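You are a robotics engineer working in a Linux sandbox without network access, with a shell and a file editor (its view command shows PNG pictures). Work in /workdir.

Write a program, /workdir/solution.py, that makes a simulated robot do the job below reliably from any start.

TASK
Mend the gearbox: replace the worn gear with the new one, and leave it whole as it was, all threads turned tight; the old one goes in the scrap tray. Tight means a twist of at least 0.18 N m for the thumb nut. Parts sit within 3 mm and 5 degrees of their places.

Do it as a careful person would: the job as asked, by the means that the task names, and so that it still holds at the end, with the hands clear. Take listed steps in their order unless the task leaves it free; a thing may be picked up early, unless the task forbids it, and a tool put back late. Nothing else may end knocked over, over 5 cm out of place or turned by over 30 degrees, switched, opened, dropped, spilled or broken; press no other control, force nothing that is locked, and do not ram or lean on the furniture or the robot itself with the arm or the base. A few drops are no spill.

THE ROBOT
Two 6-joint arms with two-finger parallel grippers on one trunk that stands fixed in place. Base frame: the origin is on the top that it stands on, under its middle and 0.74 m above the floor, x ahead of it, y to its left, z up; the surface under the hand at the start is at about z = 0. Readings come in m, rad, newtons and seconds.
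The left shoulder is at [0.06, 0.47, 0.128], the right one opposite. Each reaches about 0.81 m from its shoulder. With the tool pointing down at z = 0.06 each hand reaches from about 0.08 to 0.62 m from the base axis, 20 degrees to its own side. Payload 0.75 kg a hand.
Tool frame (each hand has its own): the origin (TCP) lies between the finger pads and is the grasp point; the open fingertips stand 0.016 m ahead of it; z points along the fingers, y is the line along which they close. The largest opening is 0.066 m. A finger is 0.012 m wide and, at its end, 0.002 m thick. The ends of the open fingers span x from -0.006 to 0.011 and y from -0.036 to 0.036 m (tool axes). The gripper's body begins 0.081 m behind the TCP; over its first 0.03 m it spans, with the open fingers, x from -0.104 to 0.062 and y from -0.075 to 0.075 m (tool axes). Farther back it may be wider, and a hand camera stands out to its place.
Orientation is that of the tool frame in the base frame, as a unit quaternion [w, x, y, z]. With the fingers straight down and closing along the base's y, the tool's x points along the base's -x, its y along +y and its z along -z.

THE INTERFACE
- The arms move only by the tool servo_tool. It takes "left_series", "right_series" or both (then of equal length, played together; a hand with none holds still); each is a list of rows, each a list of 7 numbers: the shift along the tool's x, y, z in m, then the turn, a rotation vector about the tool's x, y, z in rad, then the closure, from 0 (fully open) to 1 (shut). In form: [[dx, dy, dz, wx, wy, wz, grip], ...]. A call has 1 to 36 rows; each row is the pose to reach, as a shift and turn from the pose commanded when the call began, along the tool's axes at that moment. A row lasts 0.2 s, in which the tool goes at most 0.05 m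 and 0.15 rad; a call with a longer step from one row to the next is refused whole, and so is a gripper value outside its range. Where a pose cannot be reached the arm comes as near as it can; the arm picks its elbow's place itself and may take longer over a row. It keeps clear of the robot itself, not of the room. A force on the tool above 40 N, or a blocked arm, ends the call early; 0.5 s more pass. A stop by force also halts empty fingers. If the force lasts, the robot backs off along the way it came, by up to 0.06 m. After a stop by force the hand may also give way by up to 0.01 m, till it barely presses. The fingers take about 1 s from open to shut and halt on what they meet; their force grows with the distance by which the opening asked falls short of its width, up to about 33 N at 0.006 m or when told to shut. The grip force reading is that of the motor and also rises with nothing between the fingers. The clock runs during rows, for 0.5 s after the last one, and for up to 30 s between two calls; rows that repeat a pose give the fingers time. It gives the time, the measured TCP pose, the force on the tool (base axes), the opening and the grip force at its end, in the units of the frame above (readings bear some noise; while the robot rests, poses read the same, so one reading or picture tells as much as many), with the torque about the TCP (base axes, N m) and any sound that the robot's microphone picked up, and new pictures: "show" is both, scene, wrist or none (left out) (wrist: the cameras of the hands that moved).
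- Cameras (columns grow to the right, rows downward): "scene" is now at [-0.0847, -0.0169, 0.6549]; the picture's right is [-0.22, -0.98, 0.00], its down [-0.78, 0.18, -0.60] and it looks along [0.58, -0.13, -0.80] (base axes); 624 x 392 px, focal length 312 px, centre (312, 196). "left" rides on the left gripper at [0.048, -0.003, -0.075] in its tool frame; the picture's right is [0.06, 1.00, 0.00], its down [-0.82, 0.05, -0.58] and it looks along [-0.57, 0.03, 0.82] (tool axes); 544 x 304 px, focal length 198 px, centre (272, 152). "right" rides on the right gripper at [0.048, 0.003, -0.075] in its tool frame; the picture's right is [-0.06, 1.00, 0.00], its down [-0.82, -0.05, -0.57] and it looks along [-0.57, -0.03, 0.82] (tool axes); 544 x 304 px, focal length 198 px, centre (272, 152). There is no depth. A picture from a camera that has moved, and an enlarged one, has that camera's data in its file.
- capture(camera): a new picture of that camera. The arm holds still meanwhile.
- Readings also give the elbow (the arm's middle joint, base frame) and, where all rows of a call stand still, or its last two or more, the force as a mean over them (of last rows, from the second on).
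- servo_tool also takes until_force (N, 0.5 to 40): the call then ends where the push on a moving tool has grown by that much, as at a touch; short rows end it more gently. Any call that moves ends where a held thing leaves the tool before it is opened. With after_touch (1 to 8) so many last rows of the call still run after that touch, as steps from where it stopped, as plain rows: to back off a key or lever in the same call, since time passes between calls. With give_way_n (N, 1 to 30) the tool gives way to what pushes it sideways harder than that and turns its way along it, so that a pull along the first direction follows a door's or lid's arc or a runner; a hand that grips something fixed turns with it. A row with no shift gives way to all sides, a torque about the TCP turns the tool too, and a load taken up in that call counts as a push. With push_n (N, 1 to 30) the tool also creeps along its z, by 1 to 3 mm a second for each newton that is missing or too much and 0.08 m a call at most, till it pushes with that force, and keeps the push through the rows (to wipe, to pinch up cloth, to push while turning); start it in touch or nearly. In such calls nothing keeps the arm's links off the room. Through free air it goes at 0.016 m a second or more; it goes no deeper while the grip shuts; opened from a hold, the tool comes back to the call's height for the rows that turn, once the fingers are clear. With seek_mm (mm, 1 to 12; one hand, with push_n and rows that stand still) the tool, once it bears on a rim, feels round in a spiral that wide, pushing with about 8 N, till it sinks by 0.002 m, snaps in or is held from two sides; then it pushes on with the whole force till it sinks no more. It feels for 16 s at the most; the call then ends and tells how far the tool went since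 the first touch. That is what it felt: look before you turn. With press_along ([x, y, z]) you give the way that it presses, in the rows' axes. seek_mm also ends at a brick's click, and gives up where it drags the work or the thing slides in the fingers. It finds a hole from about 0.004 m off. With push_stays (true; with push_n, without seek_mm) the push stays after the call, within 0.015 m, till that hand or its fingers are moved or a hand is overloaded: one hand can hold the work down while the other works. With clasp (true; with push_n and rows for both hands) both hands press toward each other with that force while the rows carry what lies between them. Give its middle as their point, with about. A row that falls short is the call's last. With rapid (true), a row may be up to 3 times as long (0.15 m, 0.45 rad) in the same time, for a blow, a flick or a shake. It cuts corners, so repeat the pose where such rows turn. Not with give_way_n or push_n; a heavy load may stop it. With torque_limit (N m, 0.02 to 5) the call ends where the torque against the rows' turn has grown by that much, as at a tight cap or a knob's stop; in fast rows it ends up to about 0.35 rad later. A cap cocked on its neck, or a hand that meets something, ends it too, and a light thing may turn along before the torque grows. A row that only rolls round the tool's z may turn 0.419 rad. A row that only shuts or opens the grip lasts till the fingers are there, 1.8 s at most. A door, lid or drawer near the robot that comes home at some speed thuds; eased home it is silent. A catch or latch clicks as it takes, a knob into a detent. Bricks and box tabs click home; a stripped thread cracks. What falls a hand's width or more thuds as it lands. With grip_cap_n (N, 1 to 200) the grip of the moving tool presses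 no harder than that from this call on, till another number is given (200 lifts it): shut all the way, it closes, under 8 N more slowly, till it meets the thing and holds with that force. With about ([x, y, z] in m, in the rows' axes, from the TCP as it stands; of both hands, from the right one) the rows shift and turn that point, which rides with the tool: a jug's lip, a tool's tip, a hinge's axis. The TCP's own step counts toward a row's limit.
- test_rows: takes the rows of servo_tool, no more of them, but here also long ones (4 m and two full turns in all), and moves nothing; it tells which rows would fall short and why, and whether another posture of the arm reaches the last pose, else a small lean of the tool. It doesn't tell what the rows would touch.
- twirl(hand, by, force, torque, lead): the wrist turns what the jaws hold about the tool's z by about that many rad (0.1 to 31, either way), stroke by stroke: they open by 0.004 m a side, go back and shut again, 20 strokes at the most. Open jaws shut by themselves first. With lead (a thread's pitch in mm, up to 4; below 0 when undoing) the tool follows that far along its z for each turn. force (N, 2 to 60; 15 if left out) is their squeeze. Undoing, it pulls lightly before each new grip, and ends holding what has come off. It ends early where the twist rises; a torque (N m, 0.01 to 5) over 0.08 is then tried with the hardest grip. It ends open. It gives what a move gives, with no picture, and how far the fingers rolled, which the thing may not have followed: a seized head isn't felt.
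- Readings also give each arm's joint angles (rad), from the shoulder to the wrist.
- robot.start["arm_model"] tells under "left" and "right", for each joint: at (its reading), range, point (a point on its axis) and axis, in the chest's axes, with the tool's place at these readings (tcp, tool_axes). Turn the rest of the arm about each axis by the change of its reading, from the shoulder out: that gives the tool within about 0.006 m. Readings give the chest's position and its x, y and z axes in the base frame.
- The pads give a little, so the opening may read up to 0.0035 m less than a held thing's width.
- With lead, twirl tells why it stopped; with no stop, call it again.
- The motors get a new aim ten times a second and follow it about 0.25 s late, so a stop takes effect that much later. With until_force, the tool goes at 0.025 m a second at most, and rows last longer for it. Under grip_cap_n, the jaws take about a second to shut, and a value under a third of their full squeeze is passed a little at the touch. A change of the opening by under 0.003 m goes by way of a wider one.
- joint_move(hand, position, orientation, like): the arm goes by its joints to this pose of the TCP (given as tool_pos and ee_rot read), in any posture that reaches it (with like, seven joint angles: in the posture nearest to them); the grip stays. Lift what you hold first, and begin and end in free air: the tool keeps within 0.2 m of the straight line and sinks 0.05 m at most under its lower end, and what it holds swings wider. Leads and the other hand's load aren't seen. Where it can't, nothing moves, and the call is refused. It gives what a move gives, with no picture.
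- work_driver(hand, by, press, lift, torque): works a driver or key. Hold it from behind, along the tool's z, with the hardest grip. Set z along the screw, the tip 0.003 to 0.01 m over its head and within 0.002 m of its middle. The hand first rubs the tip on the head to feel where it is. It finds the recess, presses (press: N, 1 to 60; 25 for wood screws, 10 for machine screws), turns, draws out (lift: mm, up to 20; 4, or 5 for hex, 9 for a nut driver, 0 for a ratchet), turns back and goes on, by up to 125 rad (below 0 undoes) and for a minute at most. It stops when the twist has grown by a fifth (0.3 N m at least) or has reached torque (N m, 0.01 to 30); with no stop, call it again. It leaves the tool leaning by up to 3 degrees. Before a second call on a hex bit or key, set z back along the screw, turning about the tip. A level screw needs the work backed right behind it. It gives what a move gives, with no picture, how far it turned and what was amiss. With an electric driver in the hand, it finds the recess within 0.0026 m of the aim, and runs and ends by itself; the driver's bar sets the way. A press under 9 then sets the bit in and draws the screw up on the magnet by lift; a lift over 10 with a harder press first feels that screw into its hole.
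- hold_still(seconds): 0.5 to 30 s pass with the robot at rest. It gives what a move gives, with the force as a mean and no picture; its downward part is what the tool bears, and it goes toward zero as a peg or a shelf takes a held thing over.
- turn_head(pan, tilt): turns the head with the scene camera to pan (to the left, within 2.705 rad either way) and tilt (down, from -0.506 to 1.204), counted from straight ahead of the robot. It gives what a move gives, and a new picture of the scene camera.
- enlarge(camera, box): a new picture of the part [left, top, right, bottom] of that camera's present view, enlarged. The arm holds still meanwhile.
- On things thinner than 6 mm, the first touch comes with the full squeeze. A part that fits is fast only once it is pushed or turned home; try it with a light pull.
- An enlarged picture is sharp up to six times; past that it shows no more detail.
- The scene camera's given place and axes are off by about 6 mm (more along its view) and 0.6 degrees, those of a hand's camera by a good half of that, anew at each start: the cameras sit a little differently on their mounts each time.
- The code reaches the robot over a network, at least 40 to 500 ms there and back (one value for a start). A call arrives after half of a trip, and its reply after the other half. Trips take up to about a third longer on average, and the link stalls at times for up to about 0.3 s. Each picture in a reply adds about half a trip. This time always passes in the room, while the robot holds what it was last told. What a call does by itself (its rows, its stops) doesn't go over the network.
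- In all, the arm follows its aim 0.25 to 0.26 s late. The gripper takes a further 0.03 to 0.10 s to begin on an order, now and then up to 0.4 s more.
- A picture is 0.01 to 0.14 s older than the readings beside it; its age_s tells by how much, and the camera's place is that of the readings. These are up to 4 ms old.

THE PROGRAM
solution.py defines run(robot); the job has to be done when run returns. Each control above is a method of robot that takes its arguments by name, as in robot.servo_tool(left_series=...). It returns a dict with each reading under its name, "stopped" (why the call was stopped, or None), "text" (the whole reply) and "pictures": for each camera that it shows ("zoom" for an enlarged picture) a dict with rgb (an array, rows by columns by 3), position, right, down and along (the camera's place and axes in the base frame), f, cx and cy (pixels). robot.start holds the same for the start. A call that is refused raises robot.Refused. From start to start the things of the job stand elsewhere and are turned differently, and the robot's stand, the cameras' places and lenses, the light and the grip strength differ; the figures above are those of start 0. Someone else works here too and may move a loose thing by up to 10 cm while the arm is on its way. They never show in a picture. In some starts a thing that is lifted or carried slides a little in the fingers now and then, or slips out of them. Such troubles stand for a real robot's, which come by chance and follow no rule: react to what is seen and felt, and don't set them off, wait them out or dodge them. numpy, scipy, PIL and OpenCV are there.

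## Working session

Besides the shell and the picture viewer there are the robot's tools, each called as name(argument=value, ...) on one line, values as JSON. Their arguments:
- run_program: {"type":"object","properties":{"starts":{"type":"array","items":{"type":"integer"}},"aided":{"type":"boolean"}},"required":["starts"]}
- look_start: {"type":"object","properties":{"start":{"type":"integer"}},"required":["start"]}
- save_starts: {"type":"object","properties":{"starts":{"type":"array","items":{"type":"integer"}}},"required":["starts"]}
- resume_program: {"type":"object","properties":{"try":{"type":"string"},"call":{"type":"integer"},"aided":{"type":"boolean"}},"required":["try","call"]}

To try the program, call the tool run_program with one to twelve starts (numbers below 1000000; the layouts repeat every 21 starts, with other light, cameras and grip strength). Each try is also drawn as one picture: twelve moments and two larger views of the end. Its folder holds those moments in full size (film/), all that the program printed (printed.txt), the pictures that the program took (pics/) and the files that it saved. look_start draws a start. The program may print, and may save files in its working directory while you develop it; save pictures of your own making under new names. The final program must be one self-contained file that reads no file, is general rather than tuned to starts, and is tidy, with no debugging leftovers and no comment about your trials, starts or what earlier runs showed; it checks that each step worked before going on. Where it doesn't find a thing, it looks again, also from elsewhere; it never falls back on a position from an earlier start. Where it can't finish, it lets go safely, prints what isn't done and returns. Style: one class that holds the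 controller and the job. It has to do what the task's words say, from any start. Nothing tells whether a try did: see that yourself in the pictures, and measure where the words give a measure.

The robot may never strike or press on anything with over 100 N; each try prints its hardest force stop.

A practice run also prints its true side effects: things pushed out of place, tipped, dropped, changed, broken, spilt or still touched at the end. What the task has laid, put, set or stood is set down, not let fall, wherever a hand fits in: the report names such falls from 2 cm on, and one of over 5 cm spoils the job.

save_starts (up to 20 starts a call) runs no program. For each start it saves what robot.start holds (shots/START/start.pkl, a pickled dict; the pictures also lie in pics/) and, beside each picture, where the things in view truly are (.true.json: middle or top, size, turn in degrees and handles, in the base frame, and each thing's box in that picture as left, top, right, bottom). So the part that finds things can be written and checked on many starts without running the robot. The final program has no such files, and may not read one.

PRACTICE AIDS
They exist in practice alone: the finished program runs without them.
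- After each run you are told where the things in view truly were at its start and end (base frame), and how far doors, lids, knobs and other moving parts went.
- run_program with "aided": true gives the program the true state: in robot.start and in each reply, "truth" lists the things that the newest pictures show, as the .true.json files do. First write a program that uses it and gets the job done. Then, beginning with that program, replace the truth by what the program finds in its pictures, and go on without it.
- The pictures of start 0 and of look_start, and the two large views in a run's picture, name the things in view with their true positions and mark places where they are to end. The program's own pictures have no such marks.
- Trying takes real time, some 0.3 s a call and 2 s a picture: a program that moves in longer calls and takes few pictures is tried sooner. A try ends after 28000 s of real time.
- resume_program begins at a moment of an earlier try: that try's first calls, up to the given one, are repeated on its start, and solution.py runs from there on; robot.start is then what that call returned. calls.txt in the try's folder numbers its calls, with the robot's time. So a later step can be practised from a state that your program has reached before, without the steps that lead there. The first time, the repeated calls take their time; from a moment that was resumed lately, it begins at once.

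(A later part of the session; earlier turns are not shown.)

```bash
cd /workdir; grep -v "route\|truth [^t]" runs/041_start49/log.txt | cut -c1-160 | head -100
```

```text
#1 t460 STEP put_in thumb nut
#7 t468    identify left thumb nut [236.57 -82.63  -0.  ] [237.89 -82.51   1.09] -5 tilt 0 0.21
#8 t468    identify left thumb nut [292.4   44.28  45.  ] [288.38  50.88  29.44] 13 tilt 26 0.32
#9 t468    identify left thumb nut [291.18  43.64  22.  ] [293.75  36.67  11.53] 3 tilt 21 0.34
#10 t468    identify left thumb nut [369.49 -55.7   57.  ] [371.81 -53.5   53.74] 1 tilt 19 0.0
#11 t468    identify left thumb nut [236.57 -82.63  -0.  ] [ 237.   -102.32   20.89] -10 tilt 109 0.19
#12 t468    identify left thumb nut [292.4   44.28  45.  ] [286.78  53.84  72.07] 6 tilt 54 0.27
#12 t468    FIND left thumb nut 0.0
      truth thumb nut [0.373, -0.013, 0.071] 172.0 90
#16 t510    identify left thumb nut [365.33   9.75  61.46] [360.72 -14.79  60.93] 15 tilt 1 0.01
#17 t510    identify left thumb nut [310.54  53.74  57.  ] [314.05  51.13  53.09] 11 tilt 19 0.3
#18 t510    identify left thumb nut [324.33  63.39  57.  ] [331.72  74.15  52.58] 0 tilt 25 0.27
#19 t510    identify left thumb nut [376.93  19.26  57.46] [380.06   6.69  71.39] -2 tilt 0 0.1
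#20 t510    identify left thumb nut [353.74   0.24  57.46] [359.66 -12.04  70.58] 7 tilt 16 0.03
#21 t510    identify left thumb nut [356.    44.78  57.46] [340.5   60.    55.46] -3 tilt 0 0.21
#22 t510    identify left thumb nut [332.81  25.75  57.46] [315.17  33.56  40.45] -3 tilt 11 0.21
#23 t510    identify left thumb nut [397.86  -6.25  57.46] [397.95 -14.58  63.76] 3 tilt 18 0.13
#24 t510    identify left thumb nut [374.67 -25.28  57.46] [361.05 -18.97  55.39] -8 tilt 0 0.08
#25 t510    identify left thumb nut [310.54  53.74  57.  ] [310.39  49.59  52.53] 7 tilt 20 0.35
#26 t510    identify left thumb nut [324.33  63.39  57.  ] [334.26  75.62  52.51] 1 tilt 33 0.29
#27 t510    identify left thumb nut [376.93  19.26  57.46] [377.18   7.95  82.14] 2 tilt 18 0.15
#28 t510    identify left thumb nut [353.74   0.24  57.46] [354.58  -7.67  85.07] -81 tilt 126 0.41
#29 t510    identify left thumb nut [356.    44.78  57.46] [347.53  56.21  36.79] 10 tilt 20 0.19
#30 t510    identify left thumb nut [332.81  25.75  57.46] [318.84  23.31  44.06] 10 tilt 25 0.2
#31 t510    identify left thumb nut [397.86  -6.25  57.46] [400.53 -18.67  69.85] -9 tilt 47 0.12
#32 t510    identify left thumb nut [374.67 -25.28  57.46] [368.8  -19.1   63.49] -12 tilt 89 0.54
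#32 t510    FIND left thumb nut 0.5363302752293577
      truth thumb nut [0.373, -0.013, 0.071] 172.0 90
#32 t510 SOUGHT thumb nut [368.8  -19.1   63.49] tilt 89 fitted None
      truth thumb nut [0.373, -0.013, 0.071] 172.0 90
#33 t652    best_grasp left thumb nut part tilt 89 rel 86 tool tilt 9 roll -43
#39 t660    settle 4 [-0.36  0.44  1.29] [ 0.24 -0.16 -0.09]
#40 t660    settle 0 [-0.36  0.44  1.29] [ 0.24 -0.16 -0.09]
#41 t662 TROUBLE RuntimeError('the thumb nut is not where it was')
      truth thumb nut [0.367, -0.01, 0.071] 169.0 90
#41 t662 RECOVER
#43 t665 STEP put_in thumb nut
#49 t678    identify left thumb nut [365.33   9.75  61.46] [351.46   4.51  68.72] 6 tilt 18 0.03
#50 t678    identify left thumb nut [364.6 -31.7  57. ] [365.11 -26.55  47.65] -11 tilt 11 0.06
#51 t678    identify left thumb nut [309.4   53.11  57.  ] [313.11  52.8   55.18] 12 tilt 18 0.34
#52 t678    identify left thumb nut [324.21  61.19  57.  ] [336.3   72.48  40.09] -1 tilt 25 0.28
#53 t678    identify left thumb nut [360.46  13.19  71.  ] [351.45   6.7   68.13] 6 tilt 19 0.04
#54 t678    identify left thumb nut [376.93  19.26  57.46] [374.2   19.49  62.19] -12 tilt 15 0.12
#55 t678    identify left thumb nut [353.74   0.24  57.46] [357.48  -5.14  69.05] 19 tilt 22 0.06
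#56 t678    identify left thumb nut [356.    44.78  57.46] [338.52  63.13  61.83] -4 tilt 0 0.19
#57 t678    identify left thumb nut [332.81  25.75  57.46] [319.56  32.44  51.55] 1 tilt 18 0.19
#58 t678    identify left thumb nut [397.86  -6.25  57.46] [393.75 -10.45  77.73] -4 tilt 14 0.19
#59 t678    identify left thumb nut [374.67 -25.28  57.46] [357.62 -19.46  53.22] 11 tilt 16 0.07
#60 t678    identify left thumb nut [364.6 -31.7  57. ] [370.3  -19.58  52.9 ] -13 tilt 90 0.57
#61 t678    identify left thumb nut [309.4   53.11  57.  ] [307.37  61.31  61.53] 23 tilt 42 0.33
#62 t678    identify left thumb nut [376.93  19.26  57.46] [367.37  10.41  71.29] -3 tilt 54 0.15
#63 t678    identify left thumb nut [353.74   0.24  57.46] [349.1    8.33  81.45] 28 tilt 93 0.36
#64 t678    identify left thumb nut [356.    44.78  57.46] [352.34  57.55  33.67] 14 tilt 30 0.19
#65 t678    identify left thumb nut [332.81  25.75  57.46] [311.23  37.85  47.3 ] -20 tilt 29 0.18
#66 t678    identify left thumb nut [397.86  -6.25  57.46] [402.44 -16.25  68.01] 20 tilt 49 0.11
#67 t678    identify left thumb nut [374.67 -25.28  57.46] [368.97 -16.38  57.78] -14 tilt 90 0.48
#67 t678    FIND left thumb nut 0.5730275229357797
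      truth thumb nut [0.366, -0.009, 0.071] 169.0 90
#67 t678 SOUGHT thumb nut [370.3  -19.58  52.9 ] tilt 90 fitted None
      truth thumb nut [0.366, -0.009, 0.071] 169.0 90
#68 t823    best_grasp left thumb nut part tilt 90 rel 92 tool tilt 2 roll 135
#79 t840    settle 8 [ 1.62 -0.75  8.72] [-3.13 -1.32 -0.05]
   #83 STOP stopped in row 2 (left hand): the force on the tool passed its limit at 46 N (the readings are from after the stop); the commanded pose is now the m
#83 t844 TROUBLE RuntimeError('the left hand has met something')
      truth thumb nut [0.367, -0.011, 0.071] 169.0 90
#83 t844 RECOVER
#84 t845 STEP put_in thumb nut
#85 t846    best_grasp left thumb nut part tilt 90 rel 92 tool tilt 2 roll -45
   #95 STOP stopped in row 3 (left hand): the force on the tool passed its limit at 43 N (the readings are from after the stop); the commanded pose is now the m
#95 t864 TROUBLE RuntimeError('the left hand has met something')
      truth thumb nut [0.379, -0.018, 0.071] -18.0 90
#95 t864 RECOVER
#96 t866 STEP put_in thumb nut
#97 t867    best_grasp left thumb nut part tilt 90 rel 92 tool tilt 2 roll 135
#108 t886    settle 8 [ 2.   -0.37  8.82] [-3.49 -0.86 -0.06]
   #112 STOP stopped in row 3 (left hand): the force on the tool passed its limit at 42 N (the readings are from after the stop); the commanded pose is now the 
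#112 t890 TROUBLE RuntimeError('the left hand has met something')
      truth thumb nut [0.38, -0.018, 0.071] -18.0 90
```

```bash
cd /workdir && ls src runs | tail -80 && wc -l src/*.py && cat final.sh mk.sh
```

```text
016_start0
016_start101
017_start22
017_start23
017_start26
017_start27
017_start39
018_start26
018_start30
018_start34
018_start35
018_start36
018_start38
018_start60
019_start0
019_start22
020_start22
021_start0
021_start101
022_start0
022_start101
023_start0
023_start101
024_start0
024_start101
025_start0
025_start34
026_start19
026_start26
026_start27
026_start30
027_start19
027_start27
028_start1
028_start14
028_start17
028_start18
029_start56
029_start59
029_start81
030_start42
030_start56
030_start59
030_start81
031_start24
031_start31
031_start32
031_start33
032_start10
032_start11
032_start12
032_start3
033_start15
033_start19
033_start2
033_start3
034_start1005
034_start1009
034_start1013
035_start28
035_start49
035_start67
035_start70
035_start83
037_start49
038_start49
039_start109
039_start67
040_start109
040_start28
040_start67
041_start49

src:
a_head.py
b_arm.py
c_eye.py
d_survey.py
e_job.py
z_dev.py
   241 src/a_head.py
   306 src/b_arm.py
   190 src/c_eye.py
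   271 src/d_survey.py
   692 src/e_job.py
   202 src/z_dev.py
  1902 total
cd /workdir
python3 - <<'PY'
import glob
parts=[open(f).read().strip('\n') for f in sorted(glob.glob('src/[a-y]_*.py'))]
open('solution.py','w').write('\n\n'.join(parts)+'\n\n\ndef run(robot):\n    GearboxMender(robot).run()\n')
PY
cat /workdir/src/[a-y]_*.py /workdir/src/z_dev.py - > /workdir/solution.py
```

```bash
cd /workdir && cat src/a_head.py src/b_arm.py
```

```text
"""Replaces the worn gear of a gearbox and closes the gearbox again."""
import cv2
import numpy as np
from numpy.linalg import inv, norm
from scipy.spatial import ConvexHull
from scipy.spatial.transform import Rotation

UP = np.array([0.0, 0.0, 1.0])
FLIP = np.diag([1.0, -1.0, -1.0, 1.0])
DARK, ANY, LINE = 1, 0, 2  # Kinds of edge: darker inside, any step, thin dark line.


def frame(place=(0, 0, 0), turn=(0, 0, 0)):
    pose = np.eye(4)
    pose[:3, :3], pose[:3, 3] = Rotation.from_rotvec(turn).as_matrix(), place
    return pose


def spin(angle):
    return frame(turn=angle * UP)


def shifted(pose, shift):
    return frame(shift) @ pose


def apply(pose, points):
    return np.asarray(points, float) @ pose[:3, :3].T + pose[:3, 3]


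def offset(goal, pose):
    """The shift and the rotation vector, in base axes, that take pose to goal."""
    return np.concatenate([goal[:3, 3] - pose[:3, 3], cv2.Rodrigues(goal[:3, :3] @ pose[:3, :3].T)[0][:, 0]])


def moved(pose, step):
    result = frame(pose[:3, 3] + step[:3], step[3:])
    result[:3, :3] = result[:3, :3] @ pose[:3, :3]
    return result


def yaw(pose):
    return np.arctan2(pose[1, 0], pose[0, 0])


def tilt(pose):
    return np.arccos(np.clip(pose[2, 2], -1, 1))


def wrap(angle, period=2 * np.pi):
    return (angle + period / 2) % period - period / 2


def chain(corners, step, kind):
    """Edge samples (point, tangent, kind) along a line of corners."""
    rows = []
    for a, b in zip(np.array(corners[:-1], float), np.array(corners[1:], float)):
        count = max(1, round(norm(b - a) / step))
        rows += [[*(a + (b - a) * (i + 0.5) / count), *((b - a) / norm(b - a)), kind] for i in range(count)]
    return np.array(rows)


def loop(corners, z, step, kind=ANY):
    return chain([(x, y, z) for x, y in [*corners, corners[0]]], step, kind)


def oblong(x0, x1, y):
    return [(x0, -y), (x1, -y), (x1, y), (x0, y)]


def star(count, profile, x=0.0):
    """An outline that repeats a profile of (radius, sideways offset) count times round (x, 0)."""
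    return [(x + r * np.cos(a) - s * np.sin(a), r * np.sin(a) + s * np.cos(a))
            for a in np.arange(count) * 2 * np.pi / count for r, s in profile]


def ring(radius, z, x=0.0, count=24, kind=ANY):
    return loop(star(count, [(radius / np.cos(np.pi / count), 0)], x), z, 1.0, kind)


def placed(pose, edges):
    return np.c_[apply(pose, edges[:, :3]), edges[:, 3:6] @ pose[:3, :3].T, edges[:, 6]]


def prism(corners, z0, z1):
    return np.array([(x, y, z) for x, y in corners for z in (z0, z1)])


def drum(radius, z0, z1, x=0.0):
    return prism(star(12, [(radius, 0)], x), z0, z1)


def faces(points):
    """The planes that bound a convex solid, with a level one that blunts any ridge at its top."""
    return np.unique(np.vstack([ConvexHull(points).equations, (*UP, -points[:, 2].max())]).round(6), axis=0)


def project(view, points):
    local = (np.asarray(points, float) - view["pose"][:3, 3]) @ view["pose"][:3, :3]
    return view["centre"] + view["f"] * local[..., :2] / np.maximum(local[..., 2:], 1e-3)


def sample(image, pixels):
    """Values of an image at rows of pixel positions; zero outside it."""
    return cv2.remap(image, (pixels - 0.5).astype(np.float32), None, cv2.INTER_LINEAR)


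def cells_at(points):
    """The rows and the columns of the cells of the table's plane that lie under these points."""
    return tuple(np.clip((GRID[0, 0] - points)[:, :2] / 0.002, 0, np.subtract(GRID.shape[:2], 1)).astype(int).T)


def depth_in(cells):
    """How far each cell of the table's plane lies inside a set of cells."""
    return 0.002 * cv2.distanceTransform(cells.astype(np.uint8), cv2.DIST_L2, 5)


TEETH = star(22, [(0.01935, -0.00145), (0.0212, -0.0012), (0.0233, -0.0004),
                  (0.0233, 0.0004), (0.0212, 0.0012), (0.01935, 0.00145)])
LOBES = np.array(star(12, [(0.0134, 0), (0.01185, 0.00317)]))
LID = [(x, y, 0.046) for x, y in oblong(-0.0642, 0.0642, 0.029)]
LEANS = (0, 0.3, np.pi, 2.35, np.pi / 2, 0.8)  # The tilts at which a part comes to rest; all but two only after a fall.
GEAR = dict(
    edges=[ring(0.0075, 0.026, count=36), ring(0.0032, 0.026), ring(0.0076, 0.010)],
    teeth=[loop(TEETH, 0.010, 0.002)],
    under=[loop(TEETH, 0, 0.002), ring(0.0032, 0, count=36)],
    solids=[drum(0.0235, 0, 0.010), drum(0.0077, 0.010, 0.026)],
    seat=(0.034, 0, 0.018), entry=0.0315, pitch=np.pi / 11, width=0.015, hold=(0.002, 0, 0.029),
    middle=0.01, rim=(0.015, 0.045), leans=LEANS, falls=[(0.034, 0, 0.021), (0.02, 0, 0.016)])

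# Each part in its own frame: the origin is the middle of its underside. The seat is its place in the
# housing, entry the height above that at which its bore meets the shaft, hold the point where the tool grips it,
# rim the tool's height and the width for gripping it when it has toppled, and falls the places on the
# housing at which it may come to rest after slipping out.
PARTS = {
    "thumb nut": dict(
        edges=[ring(0.0034, 0.016)],
        teeth=[loop(0.955 * LOBES, 0.016, 0.0012), loop(LOBES, 0.005, 0.0012)],
        under=[loop(LOBES, 0.005, 0.0012), ring(0.007, 0), ring(0.003, 0)],
        solids=[drum(0.0122, 0.005, 0.015), drum(0.007, 0, 0.005)],
        seat=(0, 0, 0.058), entry=0.0133, pitch=np.pi / 6, width=0.026, hold=(0, 0, 0.019),
        tint=(-1.15, -0.01, 0.02), middle=0.01, rim=(0.0205, 0.026), leans=LEANS,
        falls=[(0, 0, 0.062)] + [(x, y, 0.058) for x in (0, 0.033, -0.033) for y in (-0.015, 0.015)]),
    "cover": dict(
        edges=[chain((LID + LID)[i:i + 2], 0.002, ANY if i % 2 else DARK) for i in range(4)] + [ring(0.004, 0.046)],
        teeth=[],
        under=[loop(oblong(-0.064, 0.064, 0.029), z, 0.002) for z in (0, 0.046)],
        solids=[prism(oblong(-0.064, 0.064, 0.029), 0, 0.046)],
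        seat=(0, 0, 0.012), entry=0.015, pitch=np.pi, width=0.058, hold=(0, 0, 0.045),
        tint=(-0.9, -0.03, 0.09), middle=0.023, rim=(0.033, 0.058), leans=LEANS[:3],
        falls=[(0, 0, 0.015), (0.04, 0, 0.012)]),
    "double gear": dict(
        edges=[ring(0.0084, 0.036, count=36), ring(0.0032, 0.0362), ring(0.0086, 0.0226)],
        teeth=[loop(TEETH, 0.0226, 0.002)],
        under=[loop(TEETH, 0.013, 0.002), ring(0.0032, 0, count=36)],
        solids=[drum(0.0135, 0, 0.013), drum(0.0235, 0.013, 0.0226), drum(0.0087, 0.0226, 0.036)],
        seat=(0, 0, 0.018), entry=0.0533, pitch=np.pi / 11, width=0.017, hold=(0.002, 0, 0.0415),
        tint=(-0.68, -0.26, 0.48), middle=0.02, rim=(0.028, 0.045), leans=LEANS, falls=[(0, 0, 0.021)]),
    "worn gear": dict(GEAR, tint=(-0.9, 0.2, -0.26)),
    "new gear": dict(GEAR, tint=(-0.15, 0, 0)),
}

# The housing's origin lies on the table under the stud; its x points away from the motor.
HOUSING = dict(
    edges=[loop(oblong(-0.0599, 0.0599, 0.0247), 0.0138, 0.002, LINE),
           loop(oblong(-0.155, 0.072, 0.036), 0.0105, 0.004, DARK),
           ring(0.0064, 0.046, -0.034), ring(0.0018, 0.050, -0.034, 16),
           ring(0.0018, 0.050, 0.034, 16), ring(0.002, 0.0718, 0, 16)],
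    solids=[prism(oblong(-0.155, 0.072, 0.036), 0, 0.0102), drum(0.022, -0.152, -0.068, 0.035)[:, ::-1],
            drum(0.0135, 0.031, 0.041, -0.034), drum(0.0065, 0.016, 0.046, -0.034),
            drum(0.003, 0.016, 0.072), drum(0.003, 0.016, 0.050, 0.034)],
    tint=(-0.8, -0.02, 0.05), middle=0.02, pitch=2 * np.pi)
GEARBOX = dict(
    edges=[HOUSING["edges"][1]] + [placed(frame(PARTS[name]["seat"]), rows) for name in ("cover", "thumb nut")
                                   for rows in PARTS[name]["teeth"] or PARTS[name]["edges"][:4]],
    solids=HOUSING["solids"][:2] + [PARTS[name]["solids"][0] + PARTS[name]["seat"] for name in ("cover", "thumb nut")],
    tint=(-1.1, -0.03, 0.09), middle=0.04, pitch=2 * np.pi)
TRAY = dict(
    edges=[loop(oblong(-0.0545, 0.0545, 0.0445), 0.028, 0.003)],
    solids=[prism(oblong(-0.055, 0.055, 0.045), 0, 0.028)],
    tint=(-0.73, 0.85, 0), middle=0.014, pitch=np.pi)
CUP = dict(
    edges=[ring(0.0438, 0.112, count=64), ring(0.0366, 0.0464, count=48), ring(0.0336, 0.0217, count=48)]
    + [ring(radius, z, count=48, kind=DARK) * (1, 1, 1, -1, -1, 1, 1) for radius, z in ((0.0412, 0.0885), (0.0387, 0.0646))],
    solids=[np.vstack([drum(0.0305, 0, 0), drum(0.043, 0.11, 0.11)]), drum(0.046, 0.11, 0.112)],
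    tint=(-0.95, 0.15, -0.2), middle=0.008, pitch=0.0)
BLOCK = dict(
    edges=[loop(oblong(-0.0295, 0.0295, 0.0295), 0.008, 0.002)],
    solids=[prism(oblong(-0.0295, 0.0295, 0.0295), 0, 0.008), drum(0.004, 0.008, 0.03)],
    tint=(-0.42, 0.18, -0.26), middle=0.010, pitch=np.pi / 2)
BOARD = [(-0.21, -0.0965, 0.0), (0.21, -0.0965, 0.0), (0.21, 0.06, 0.265), (-0.21, 0.06, 0.265)]
LEAFLET = dict(
    edges=[chain(BOARD + BOARD[:1], 0.008, ANY), loop(oblong(-0.21, 0.21, 0.0965), 0, 0.012)]
    + [chain([(x, 0.088, 0.002), (x, 0.032, 0.212)], 0.006, ANY) for x in (-0.126, 0.126)],
    solids=[np.vstack([BOARD, (-0.21, 0.0965, 0), (0.21, 0.0965, 0)])],
    walls=[np.vstack([BOARD, np.add(BOARD, (0, 0.002, 0))])],
    tint=(-0.2, 0, 0), middle=0.11, pitch=2 * np.pi, leans=(0, 0, 0.16))
SHAPES = {**PARTS, "housing": HOUSING, "gearbox": GEARBOX, "tray": TRAY, "cup": CUP, "block": BLOCK, "leaflet": LEAFLET,
          "trunk": dict(solids=[drum(0.05, 0, 0.03), np.vstack([drum(0.025, 0.03, 0.03), drum(0.025, 0.5, 0.5, -0.12)])])}

# The table's plane in cells of 2 mm.
GRID = np.dstack(np.broadcast_arrays(np.arange(0.76, -0.06, -0.002)[:, None], np.arange(0.44, -0.56, -0.002), 0.0))


class GearboxMender:
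    """Controls both arms and the cameras, and does the job with them."""

    HANDS = ("left", "right")
    JOINTS = [0, 1, 3, 4, 5, 6]
    PLAY = np.array([4.0, 13.0, 4.0, 2.0, 1.5, 4.0]) * 1e-3  # How far friction keeps each joint behind its aim.
    OPENING = 0.066
    PADS = frame((0.002, 0, 0.010))
    SWIVEL = frame((-0.08, 0, 0))  # The point about which the housing turns when its free end is moved aside.
    TRIES = 9
    TOPPLED = 0.55  # From this tilt on, a part is gripped by its rim and set upright.
    TWIST = 0.28  # N m beyond the wrist's friction: well over what counts as tight, well under what strips the thread.

    def __init__(self, robot):
        self.robot, self.troubles = robot, (RuntimeError, np.linalg.LinAlgError, robot.Refused)
        self.random = np.random.default_rng(0)
        self.arms = {hand: self.describe_arm(hand) for hand in self.HANDS}
        self.lenses = {name: self.as_view(picture) for name, picture in robot.start["pictures"].items()}
        self.q, self.reading = {}, {}
        self.note(robot.start)
        for hand, arm in self.arms.items():
            arm["mount"] = inv(self.tool(hand)) @ self.lenses[hand]["pose"]
            self.trust_reading(hand)
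        self.hulls = {name: [faces(points) for points in shape["solids"]] for name, shape in SHAPES.items()}
        self.place = {"trunk": frame()}  # Where each thing that is not in a hand was last seen.
        self.held = {}  # For each hand that holds a part: its name and its pose in the tool frame.
        self.fitted = dict.fromkeys(["worn gear", "double gear", "cover", "thumb nut"], 0.0)  # Height above the seat.
        self.pan, self.scene_shift = None, np.zeros(3)
        self.pulled = frame()  # How the robot has moved the gearbox.
        self.lost = {}  # Where each lost thing was last known to be.
        self.patience = self.TRIES  # How many more tries the present step gets.
        self.bumped = False  # Whether an arm has met something since the obstacles were last looked at.
        self.missed = []  # The tool's poses for the grips that have failed since the last good one.
        self.idle_twist = []  # Torque readings while the nut turned freely.
        self.turned = dict.fromkeys(PARTS, 0.0)  # How each part is, or is to be, turned in the housing.
        self.toothed = None  # The gear in the housing whose teeth were last measured.

    # ---------------------------------------------------------------- arm model

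    def describe_arm(self, hand):
        start = self.robot.start
        model = start["arm_model"][hand]
        at, limits, points, axes = (np.array(model[key])[self.JOINTS] for key in ("at", "range", "point", "axis"))
        tool = frame(np.add(model["tcp"], start["chest position"]),
                     Rotation.from_matrix(np.transpose(model["tool_axes"])).as_rotvec())
        return dict(at=at, limits=limits.T, points=points + start["chest position"], tool=tool,
                    axes=axes / norm(axes, axis=1)[:, None], closure=0.0, width=0.0, lag=np.zeros(6), mount_fit=0.4,
                    error=np.zeros(9), doubt=np.diag([0.04] * 6 + [0.004] * 3) ** 2)

    def forward(self, hand, q):
        """The tool's pose, its Jacobian and the joints' places for these joint angles."""
        arm = self.arms[hand]
        turns = Rotation.from_rotvec(arm["axes"] * (q - arm["at"])[:, None]).as_matrix()
        link, points, axes = np.eye(4), [], []
        for point, axis, turn in zip(arm["points"], arm["axes"], turns):
            points.append(link[:3, :3] @ point + link[:3, 3])
            axes.append(link[:3, :3] @ axis)
            link[:3, :3] = link[:3, :3] @ turn
            link[:3, 3] = points[-1] - link[:3, :3] @ point
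        pose, points, axes = link @ arm["tool"], np.array(points), np.array(axes).T
        levers = (pose[:3, 3] - points).T
        return pose, np.vstack([axes[[1, 2, 0]] * levers[[2, 0, 1]] - axes[[2, 0, 1]] * levers[[1, 2, 0]], axes]), points

    def inverse(self, hand, goal, q):
        low, high = self.arms[hand]["limits"] + [[0, 0, 0.25, 0, 0, -9], [0, 0, 0, 0, 0, 9]]
        for _ in range(30):
            pose, jacobian, _ = self.forward(hand, q)
            miss = offset(goal, pose)
            if np.abs(miss).max() < 1e-5:
                break
            step = np.linalg.solve(jacobian.T @ jacobian + 1e-5 * np.eye(6), jacobian.T @ miss)
            q = np.clip(q + step * min(1, 0.4 / np.abs(step).max()), low, high)
        return q

    def tool(self, hand, q=None):
        """Where the tool truly is at these joint readings, as far as the cameras have told."""
        error = self.arms[hand]["error"]
        return shifted(self.forward(hand, (self.q[hand] if q is None else q) + error[:6])[0], error[6:])

    def joints_for(self, hand, goal, near=None):
        """The joint readings that put the tool at goal, or as near as it comes."""
        arm = self.arms[hand]
        seed = arm["at"] if near is None else near
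        q = self.inverse(hand, shifted(goal, -arm["error"][6:]), seed + arm["error"][:6]) - arm["error"][:6]
        if near is None:
            q[5] = wrap(q[5])
        return np.clip(q, *arm["limits"])

    def reaches(self, hand, goal):
        if norm(apply(goal, (0, 0, -0.2)) - self.arms[hand]["error"][6:] - self.shoulder(hand)) > 0.607:
            return False
        return np.abs(offset(goal, self.tool(hand, self.joints_for(hand, goal)))).max() < 0.001

    def learn_error(self, hand, rows, miss, noise, point):
        """Kalman update of the joints' offsets from some rows of the offset of a point fixed to the tool."""
        arm = self.arms[hand]
        pose, jacobian, _ = self.forward(hand, self.q[hand] + arm["error"][:6])
        jacobian[:3] += np.cross(jacobian[3:].T, point - pose[:3, 3]).T
        effect = np.hstack([jacobian, np.eye(6, 3)])[rows]
        gain = arm["doubt"] @ effect.T @ inv(effect @ arm["doubt"] @ effect.T + np.diag(noise) ** 2)
        arm["error"] += gain @ miss
        arm["doubt"] -= gain @ effect @ arm["doubt"]

    def trust_reading(self, hand):
        """Whatever the tool's true lean, its place is within some millimetres of the reading."""
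        place = self.tool(hand)[:3, 3]
        self.learn_error(hand, [0, 1, 2], self.forward(hand, self.q[hand])[0][:3, 3] - place, [0.006] * 3, place)

    def shoulder(self, hand):
        return self.arms[hand]["points"][1]

    def outward(self, hand, point):
        way = (point - self.shoulder(hand)) * (1, 1, 0)
        return way / norm(way)

    def facing(self, hand, point):
        """The level frame at a point whose x points at the shoulder, as the unrolled tool's x does."""
        way = self.outward(hand, point)
        return frame(point, np.arctan2(-way[1], -way[0]) * UP)

    def leaned(self, hand, pose, angle):
        """The tool's pose with the fingers leaned away from the shoulder, about their pads."""
        turn = angle * np.cross(self.outward(hand, pose[:3, 3]), UP)
        return moved(pose @ self.PADS, np.r_[0, 0, 0, turn]) @ inv(self.PADS)

    def clearance(self, hand, q, skip=(), tips=True):
        """How far the arm stays from the table and the known things on it; with tips, also the fingertips and their load."""
        pose, (_, shoulder, elbow, _, wrist, _) = self.tool(hand, q), self.forward(hand, q)[2]
        bend = moved(frame(), np.r_[0, 0, 0, -0.197 * np.cross(UP, self.outward(hand, wrist))])
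        corner = shoulder + 0.98 * apply(bend, elbow - shoulder)
        links = [(shoulder, corner, 0.022), (corner, elbow, 0.035), (elbow, wrist, 0.03),
                 (wrist, apply(pose, (0, 0, -0.11)), 0.035)]
        side = max(self.gap(hand), 0.03) / 2
        body = [(-0.094, 0, -0.095), (-0.094, 0, -0.125), (-0.055, 0, -0.095), (0.052, 0, -0.085)]
        body += [(x, y, -0.095) for x in (-0.02, 0.02) for y in (-0.065, -0.03, 0.03, 0.065)]
        body += [(0.003, s * (side + y), z) for s in (-1, 1) for y, z in ((0.012, -0.05), (0.002, -0.02))]
        body += [(0.003, s * (side - 0.006), 0.004) for s in (-1, 1) if tips]
        balls = [np.c_[np.linspace(a, b, 10), np.full(10, radius)] for a, b, radius in links]
        balls.append(np.c_[apply(pose, body), np.full(len(body), 0.012)])
        if tips and hand in self.held:
            name, grasp = self.held[hand]
            corners = np.vstack(PARTS[name]["solids"])
            corners = apply(pose @ grasp, np.vstack([corners * (x, 1, 1) for x in (0, 0.5, 1)]))
            balls.append(np.c_[corners, np.zeros(len(corners))])
        balls = np.vstack(balls)
        room = np.minimum(self.distances(balls[:, :3], self.place.keys() - set(skip)), balls[:, 2] + 0.02)
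        return (room - balls[:, 3]).min()

    def distances(self, points, names):
        room = np.ones(len(points))
        for name in names:
            local = apply(inv(self.place[name]), points)
            for planes in self.hulls[name]:
                room = np.minimum(room, (local @ planes[:, :3].T + planes[:, 3]).max(1))
        return room

    # ---------------------------------------------------------------- motion

    def note(self, reply):
        self.reading = reply
        for hand in self.HANDS:
            w, x, y, z = reply[hand + "_ee_rot"]
            pose = frame(reply[hand + "_tool_pos"], Rotation.from_quat([x, y, z, w]).as_rotvec())
            self.q[hand] = self.inverse(hand, pose, np.array(reply[hand + "_joint angles"])[self.JOINTS])

    def gap(self, hand):
        return self.reading[hand + "_finger_gap"]

    def play(self, hand, path, touch=False, **options):
        """Runs through joint readings, aiming ahead of each joint by as much as its friction holds it back.

        With touch, the tool may be held short by something, and is then known to press on it."""
        arm, lag = self.arms[hand], np.zeros(6)
        path = list(path)
        while path:
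            start = self.q[hand]
            last, aim, rows = start, start + arm["lag"], []
            origin, reached = inv(self.forward(hand, aim)[0]), np.zeros(6)
            while path and len(rows) < 30:
                going = np.abs(path[0] - last) > 0.15 * self.PLAY + 2e-4
                lag = np.where(going, np.sign(path[0] - last) * self.PLAY, lag)
                last = np.where(going, path.pop(0), last)
                step = offset(origin @ self.forward(hand, last + lag)[0], np.eye(4))
                if norm(step[3:]) > 2.6 and rows:
                    path.insert(0, last)
                    break
                count = int(max(norm((step - reached)[:3]) / 0.048, norm((step - reached)[3:]) / 0.145)) + 1
                rows += [[*row, arm["closure"]] for row in np.linspace(reached, step, count + 1)[1:].tolist()]
                aim, reached = last + lag, step
            self.note(self.robot.servo_tool(**{hand + "_series": rows}, **options))
            arm["lag"] = aim - self.q[hand]
            if self.reading["stopped"]:
                arm["lag"] = np.zeros(6)
                return False
            if not touch:
                went = np.abs(self.q[hand] - start) > 0.003
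                arm["lag"] = np.where(went, lag, np.clip(arm["lag"], -self.PLAY, self.PLAY))
        return True

    def line(self, hand, q, goal, step):
        """Joint readings along a straight line from q to goal, easing in and out."""
        start = self.tool(hand, q)
        way = offset(goal, start)
        count = int(1.5 * max(norm(way[:3]) / step, norm(way[3:]) / 0.11)) + 1
        path = [q]
        for share in np.linspace(0, 1, count + 1)[1:]:
            path.append(self.joints_for(hand, moved(start, way * share ** 2 * (3 - 2 * share)), path[-1]))
        return path[1:]

    def swing(self, hand, start, end):
        """Joint readings along an even change of all joints, easing in and out."""
        poses = [self.tool(hand, q) for q in np.linspace(start, end, 13)]
        steps = np.array([offset(b, a) for a, b in zip(poses, poses[1:])])
        count = int(18 * max(norm(steps[:, :3], axis=1).max() / 0.035, norm(steps[:, 3:], axis=1).max() / 0.125)) + 1
        return [start + (end - start) * share ** 2 * (3 - 2 * share) for share in np.linspace(0, 1, count + 1)[1:]]

    def slide(self, hand, goal, step=0.02, **options):
        return self.play(hand, self.line(hand, self.q[hand], goal, step), **options)

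    def rise(self, hand, height, step=0.02, **options):
        return self.slide(hand, shifted(self.tool(hand), height * UP), step, **options)

    def stretched(self, hand, pose):
        """The tool's pose, leaned as far as its reach demands."""
        for lean in np.arange(0, 1.3, 0.1):
            goal = self.leaned(hand, pose, lean)
            if self.reaches(hand, goal):
                break
        return goal

    def lifted(self, hand, q, height):
        """The joint readings with the tool raised to a height."""
        pose = self.tool(hand, q)
        if height <= pose[2, 3]:
            return q
        return self.joints_for(hand, self.stretched(hand, shifted(pose, (height - pose[2, 3]) * UP)), q)

    def room_along(self, hand, corners, least):
        """The room on a way through these joint readings, or some value below least. A load is kept from over the cup."""
        ends, room = np.array([self.tool(hand, q)[:3, 3] for q in (corners[0], corners[-1])]), 1.0
        way = np.vstack([np.linspace(a, b, int(np.abs((b - a) / (1, 1, 1, 3, 3, 5)).max() / 0.04) + 2)
                         for a, b in zip(corners, corners[1:])])
        for q in self.random.permutation(way):
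            place = self.tool(hand, q)[:3, 3]
            if norm((place - ends) * (4, 4, 1), axis=1).min() > 0.03:
                room = min(room, self.clearance(hand, q))
                if hand in self.held and "cup" in self.place:
                    room = min(room, max(0.008, norm((place - self.place["cup"][:3, 3])[:2]) - 0.05))
            if room < least:
                break
        return room

    def route(self, hand, start, end):
        """The lowest way up, across and down that is clear of the things. Gives the room on it and its corners."""
        best = (-1.0, None)
        for height in np.arange(min(self.tool(hand, q)[2, 3] for q in (start, end)), 0.42, 0.015):
            a, b = self.lifted(hand, start, height), self.lifted(hand, end, height)
            for via in ([], [np.r_[b[0], a[1:]]], [np.r_[a[0], b[1:]]]):
                corners = [start, a, *via, b, end]
                room = self.room_along(hand, corners, best[0] + 0.002)
                if room >= best[0] + 0.002:
                    best = room, corners
                if best[0] > 0.017:
                    return best
        return best

    def travel(self, hand, goal):
        room, corners = self.route(hand, self.q[hand], self.joints_for(hand, goal))
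        if room < -0.008:
            raise RuntimeError(f"the {hand} arm has no free way")
        if not self.play(hand, [q for a, b in zip(corners, corners[1:]) for q in self.swing(hand, a, b)]):
            if hand in self.held:
                self.feel_grasp(hand)
            self.patience, self.bumped = self.patience - 2, True
            raise RuntimeError(f"the {hand} arm was stopped on its way")

    def home(self, hand):
        place = self.shoulder(hand) * (1, 0.87, 0) + (0.33, 0, 0.24 if hand == "left" else 0.34)
        return self.facing(hand, place) @ FLIP

    def retire(self, hand):
        """Takes an arm out of the way of the other one and of the scene camera."""
        if norm(offset(self.home(hand), self.tool(hand))[:3]) < 0.04:
            return
        if len(self.place) == 1:
            raised = self.lifted(hand, self.q[hand], self.home(hand)[2, 3])
            self.play(hand, self.swing(hand, self.q[hand], raised))
        self.travel(hand, self.home(hand))

    def make_way(self, hand=None):
        """Retires the arms other than this one."""
        for side in self.HANDS:
            if side != hand:
                self.retire(side)

    def trim(self, hand, point, shift, turn=0.0, lifter=2, **options):
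        """Shifts a point that rides with the tool a little: sideways by the wrist, which has little friction,
        and up or down by one more joint.

        A brief roll on the way makes the robot solve its own pose afresh, and so more exactly."""
        pose, jacobian, _ = self.forward(hand, self.q[hand] + self.arms[hand]["error"][:6])
        jacobian[:3] += np.cross(jacobian[3:].T, point - pose[:3, 3]).T
        aims, joints = ([0, 1, 2, 5], [lifter, 3, 4, 5]) if shift[2] else ([0, 1, 5], [3, 4, 5])
        step, rows = np.zeros(6), int(abs(shift[2]) / 0.004) + 1
        step[joints] = np.linalg.solve(jacobian[np.ix_(aims, joints)], np.r_[shift, 0, 0, turn][aims])
        path = self.q[hand] + np.outer(np.minimum(np.arange(1, rows + 2) / rows, 1), step)
        path[-2, 5] += 0.04
        return self.play(hand, path, **options)

    def settle(self, hand, goal, point=(0, 0, 0), leeway=0.002):
        """Brings the tool to goal, most exactly at a point given in the tool frame. Leeway is that of the height."""
        for attempt in range(8):
            pose = self.tool(hand)
            miss, turn = apply(goal, point) - apply(pose, point), offset(goal, pose)[3:]
            miss[2] *= abs(miss[2]) > leeway * (0.75 if attempt < 4 else 2)
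            if attempt < 2 and (norm(miss[:2]) > 0.004 or abs(miss[2]) > 0.008 or norm(turn[:2]) > 0.025):
                self.slide(hand, goal, 0.012)
            elif norm(miss[:2]) > 0.0008 or abs(miss[2]) > leeway or abs(turn[2]) > 0.02:
                gain = max(0.4, 1 - 0.0006 / (norm(miss[:2]) + 1e-9))
                self.trim(hand, apply(pose, point), miss * (gain, gain, 0.7), turn[2])
            else:
                break
            if self.reading["stopped"]:
                raise RuntimeError(f"the {hand} hand has met something")

    def jaws(self, hand, opening, force=None):
        """Opens the fingers to a width, or with a force shuts them on what lies between them."""
        arm = self.arms[hand]
        if np.any(np.abs(arm["lag"]) > 1.2 * self.PLAY):
            self.play(hand, [self.q[hand]])
        arm["closure"] = float(np.clip(1 - opening / self.OPENING, 0, 1))
        row = [0, 0, 0, 0, 0, 0, arm["closure"]]
        self.note(self.robot.servo_tool(**{hand + "_series": [row]}, **({"grip_cap_n": force} if force else {})))

    def grip(self, hand, width, force):
        """Shuts the fingers. Tells whether they met something of this width."""
        self.arms[hand]["width"] = width
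        self.jaws(hand, 0, force)
        return self.holds(hand)

    def holds(self, hand):
        return abs(self.gap(hand) + 0.001 - self.arms[hand]["width"]) < 0.004
```

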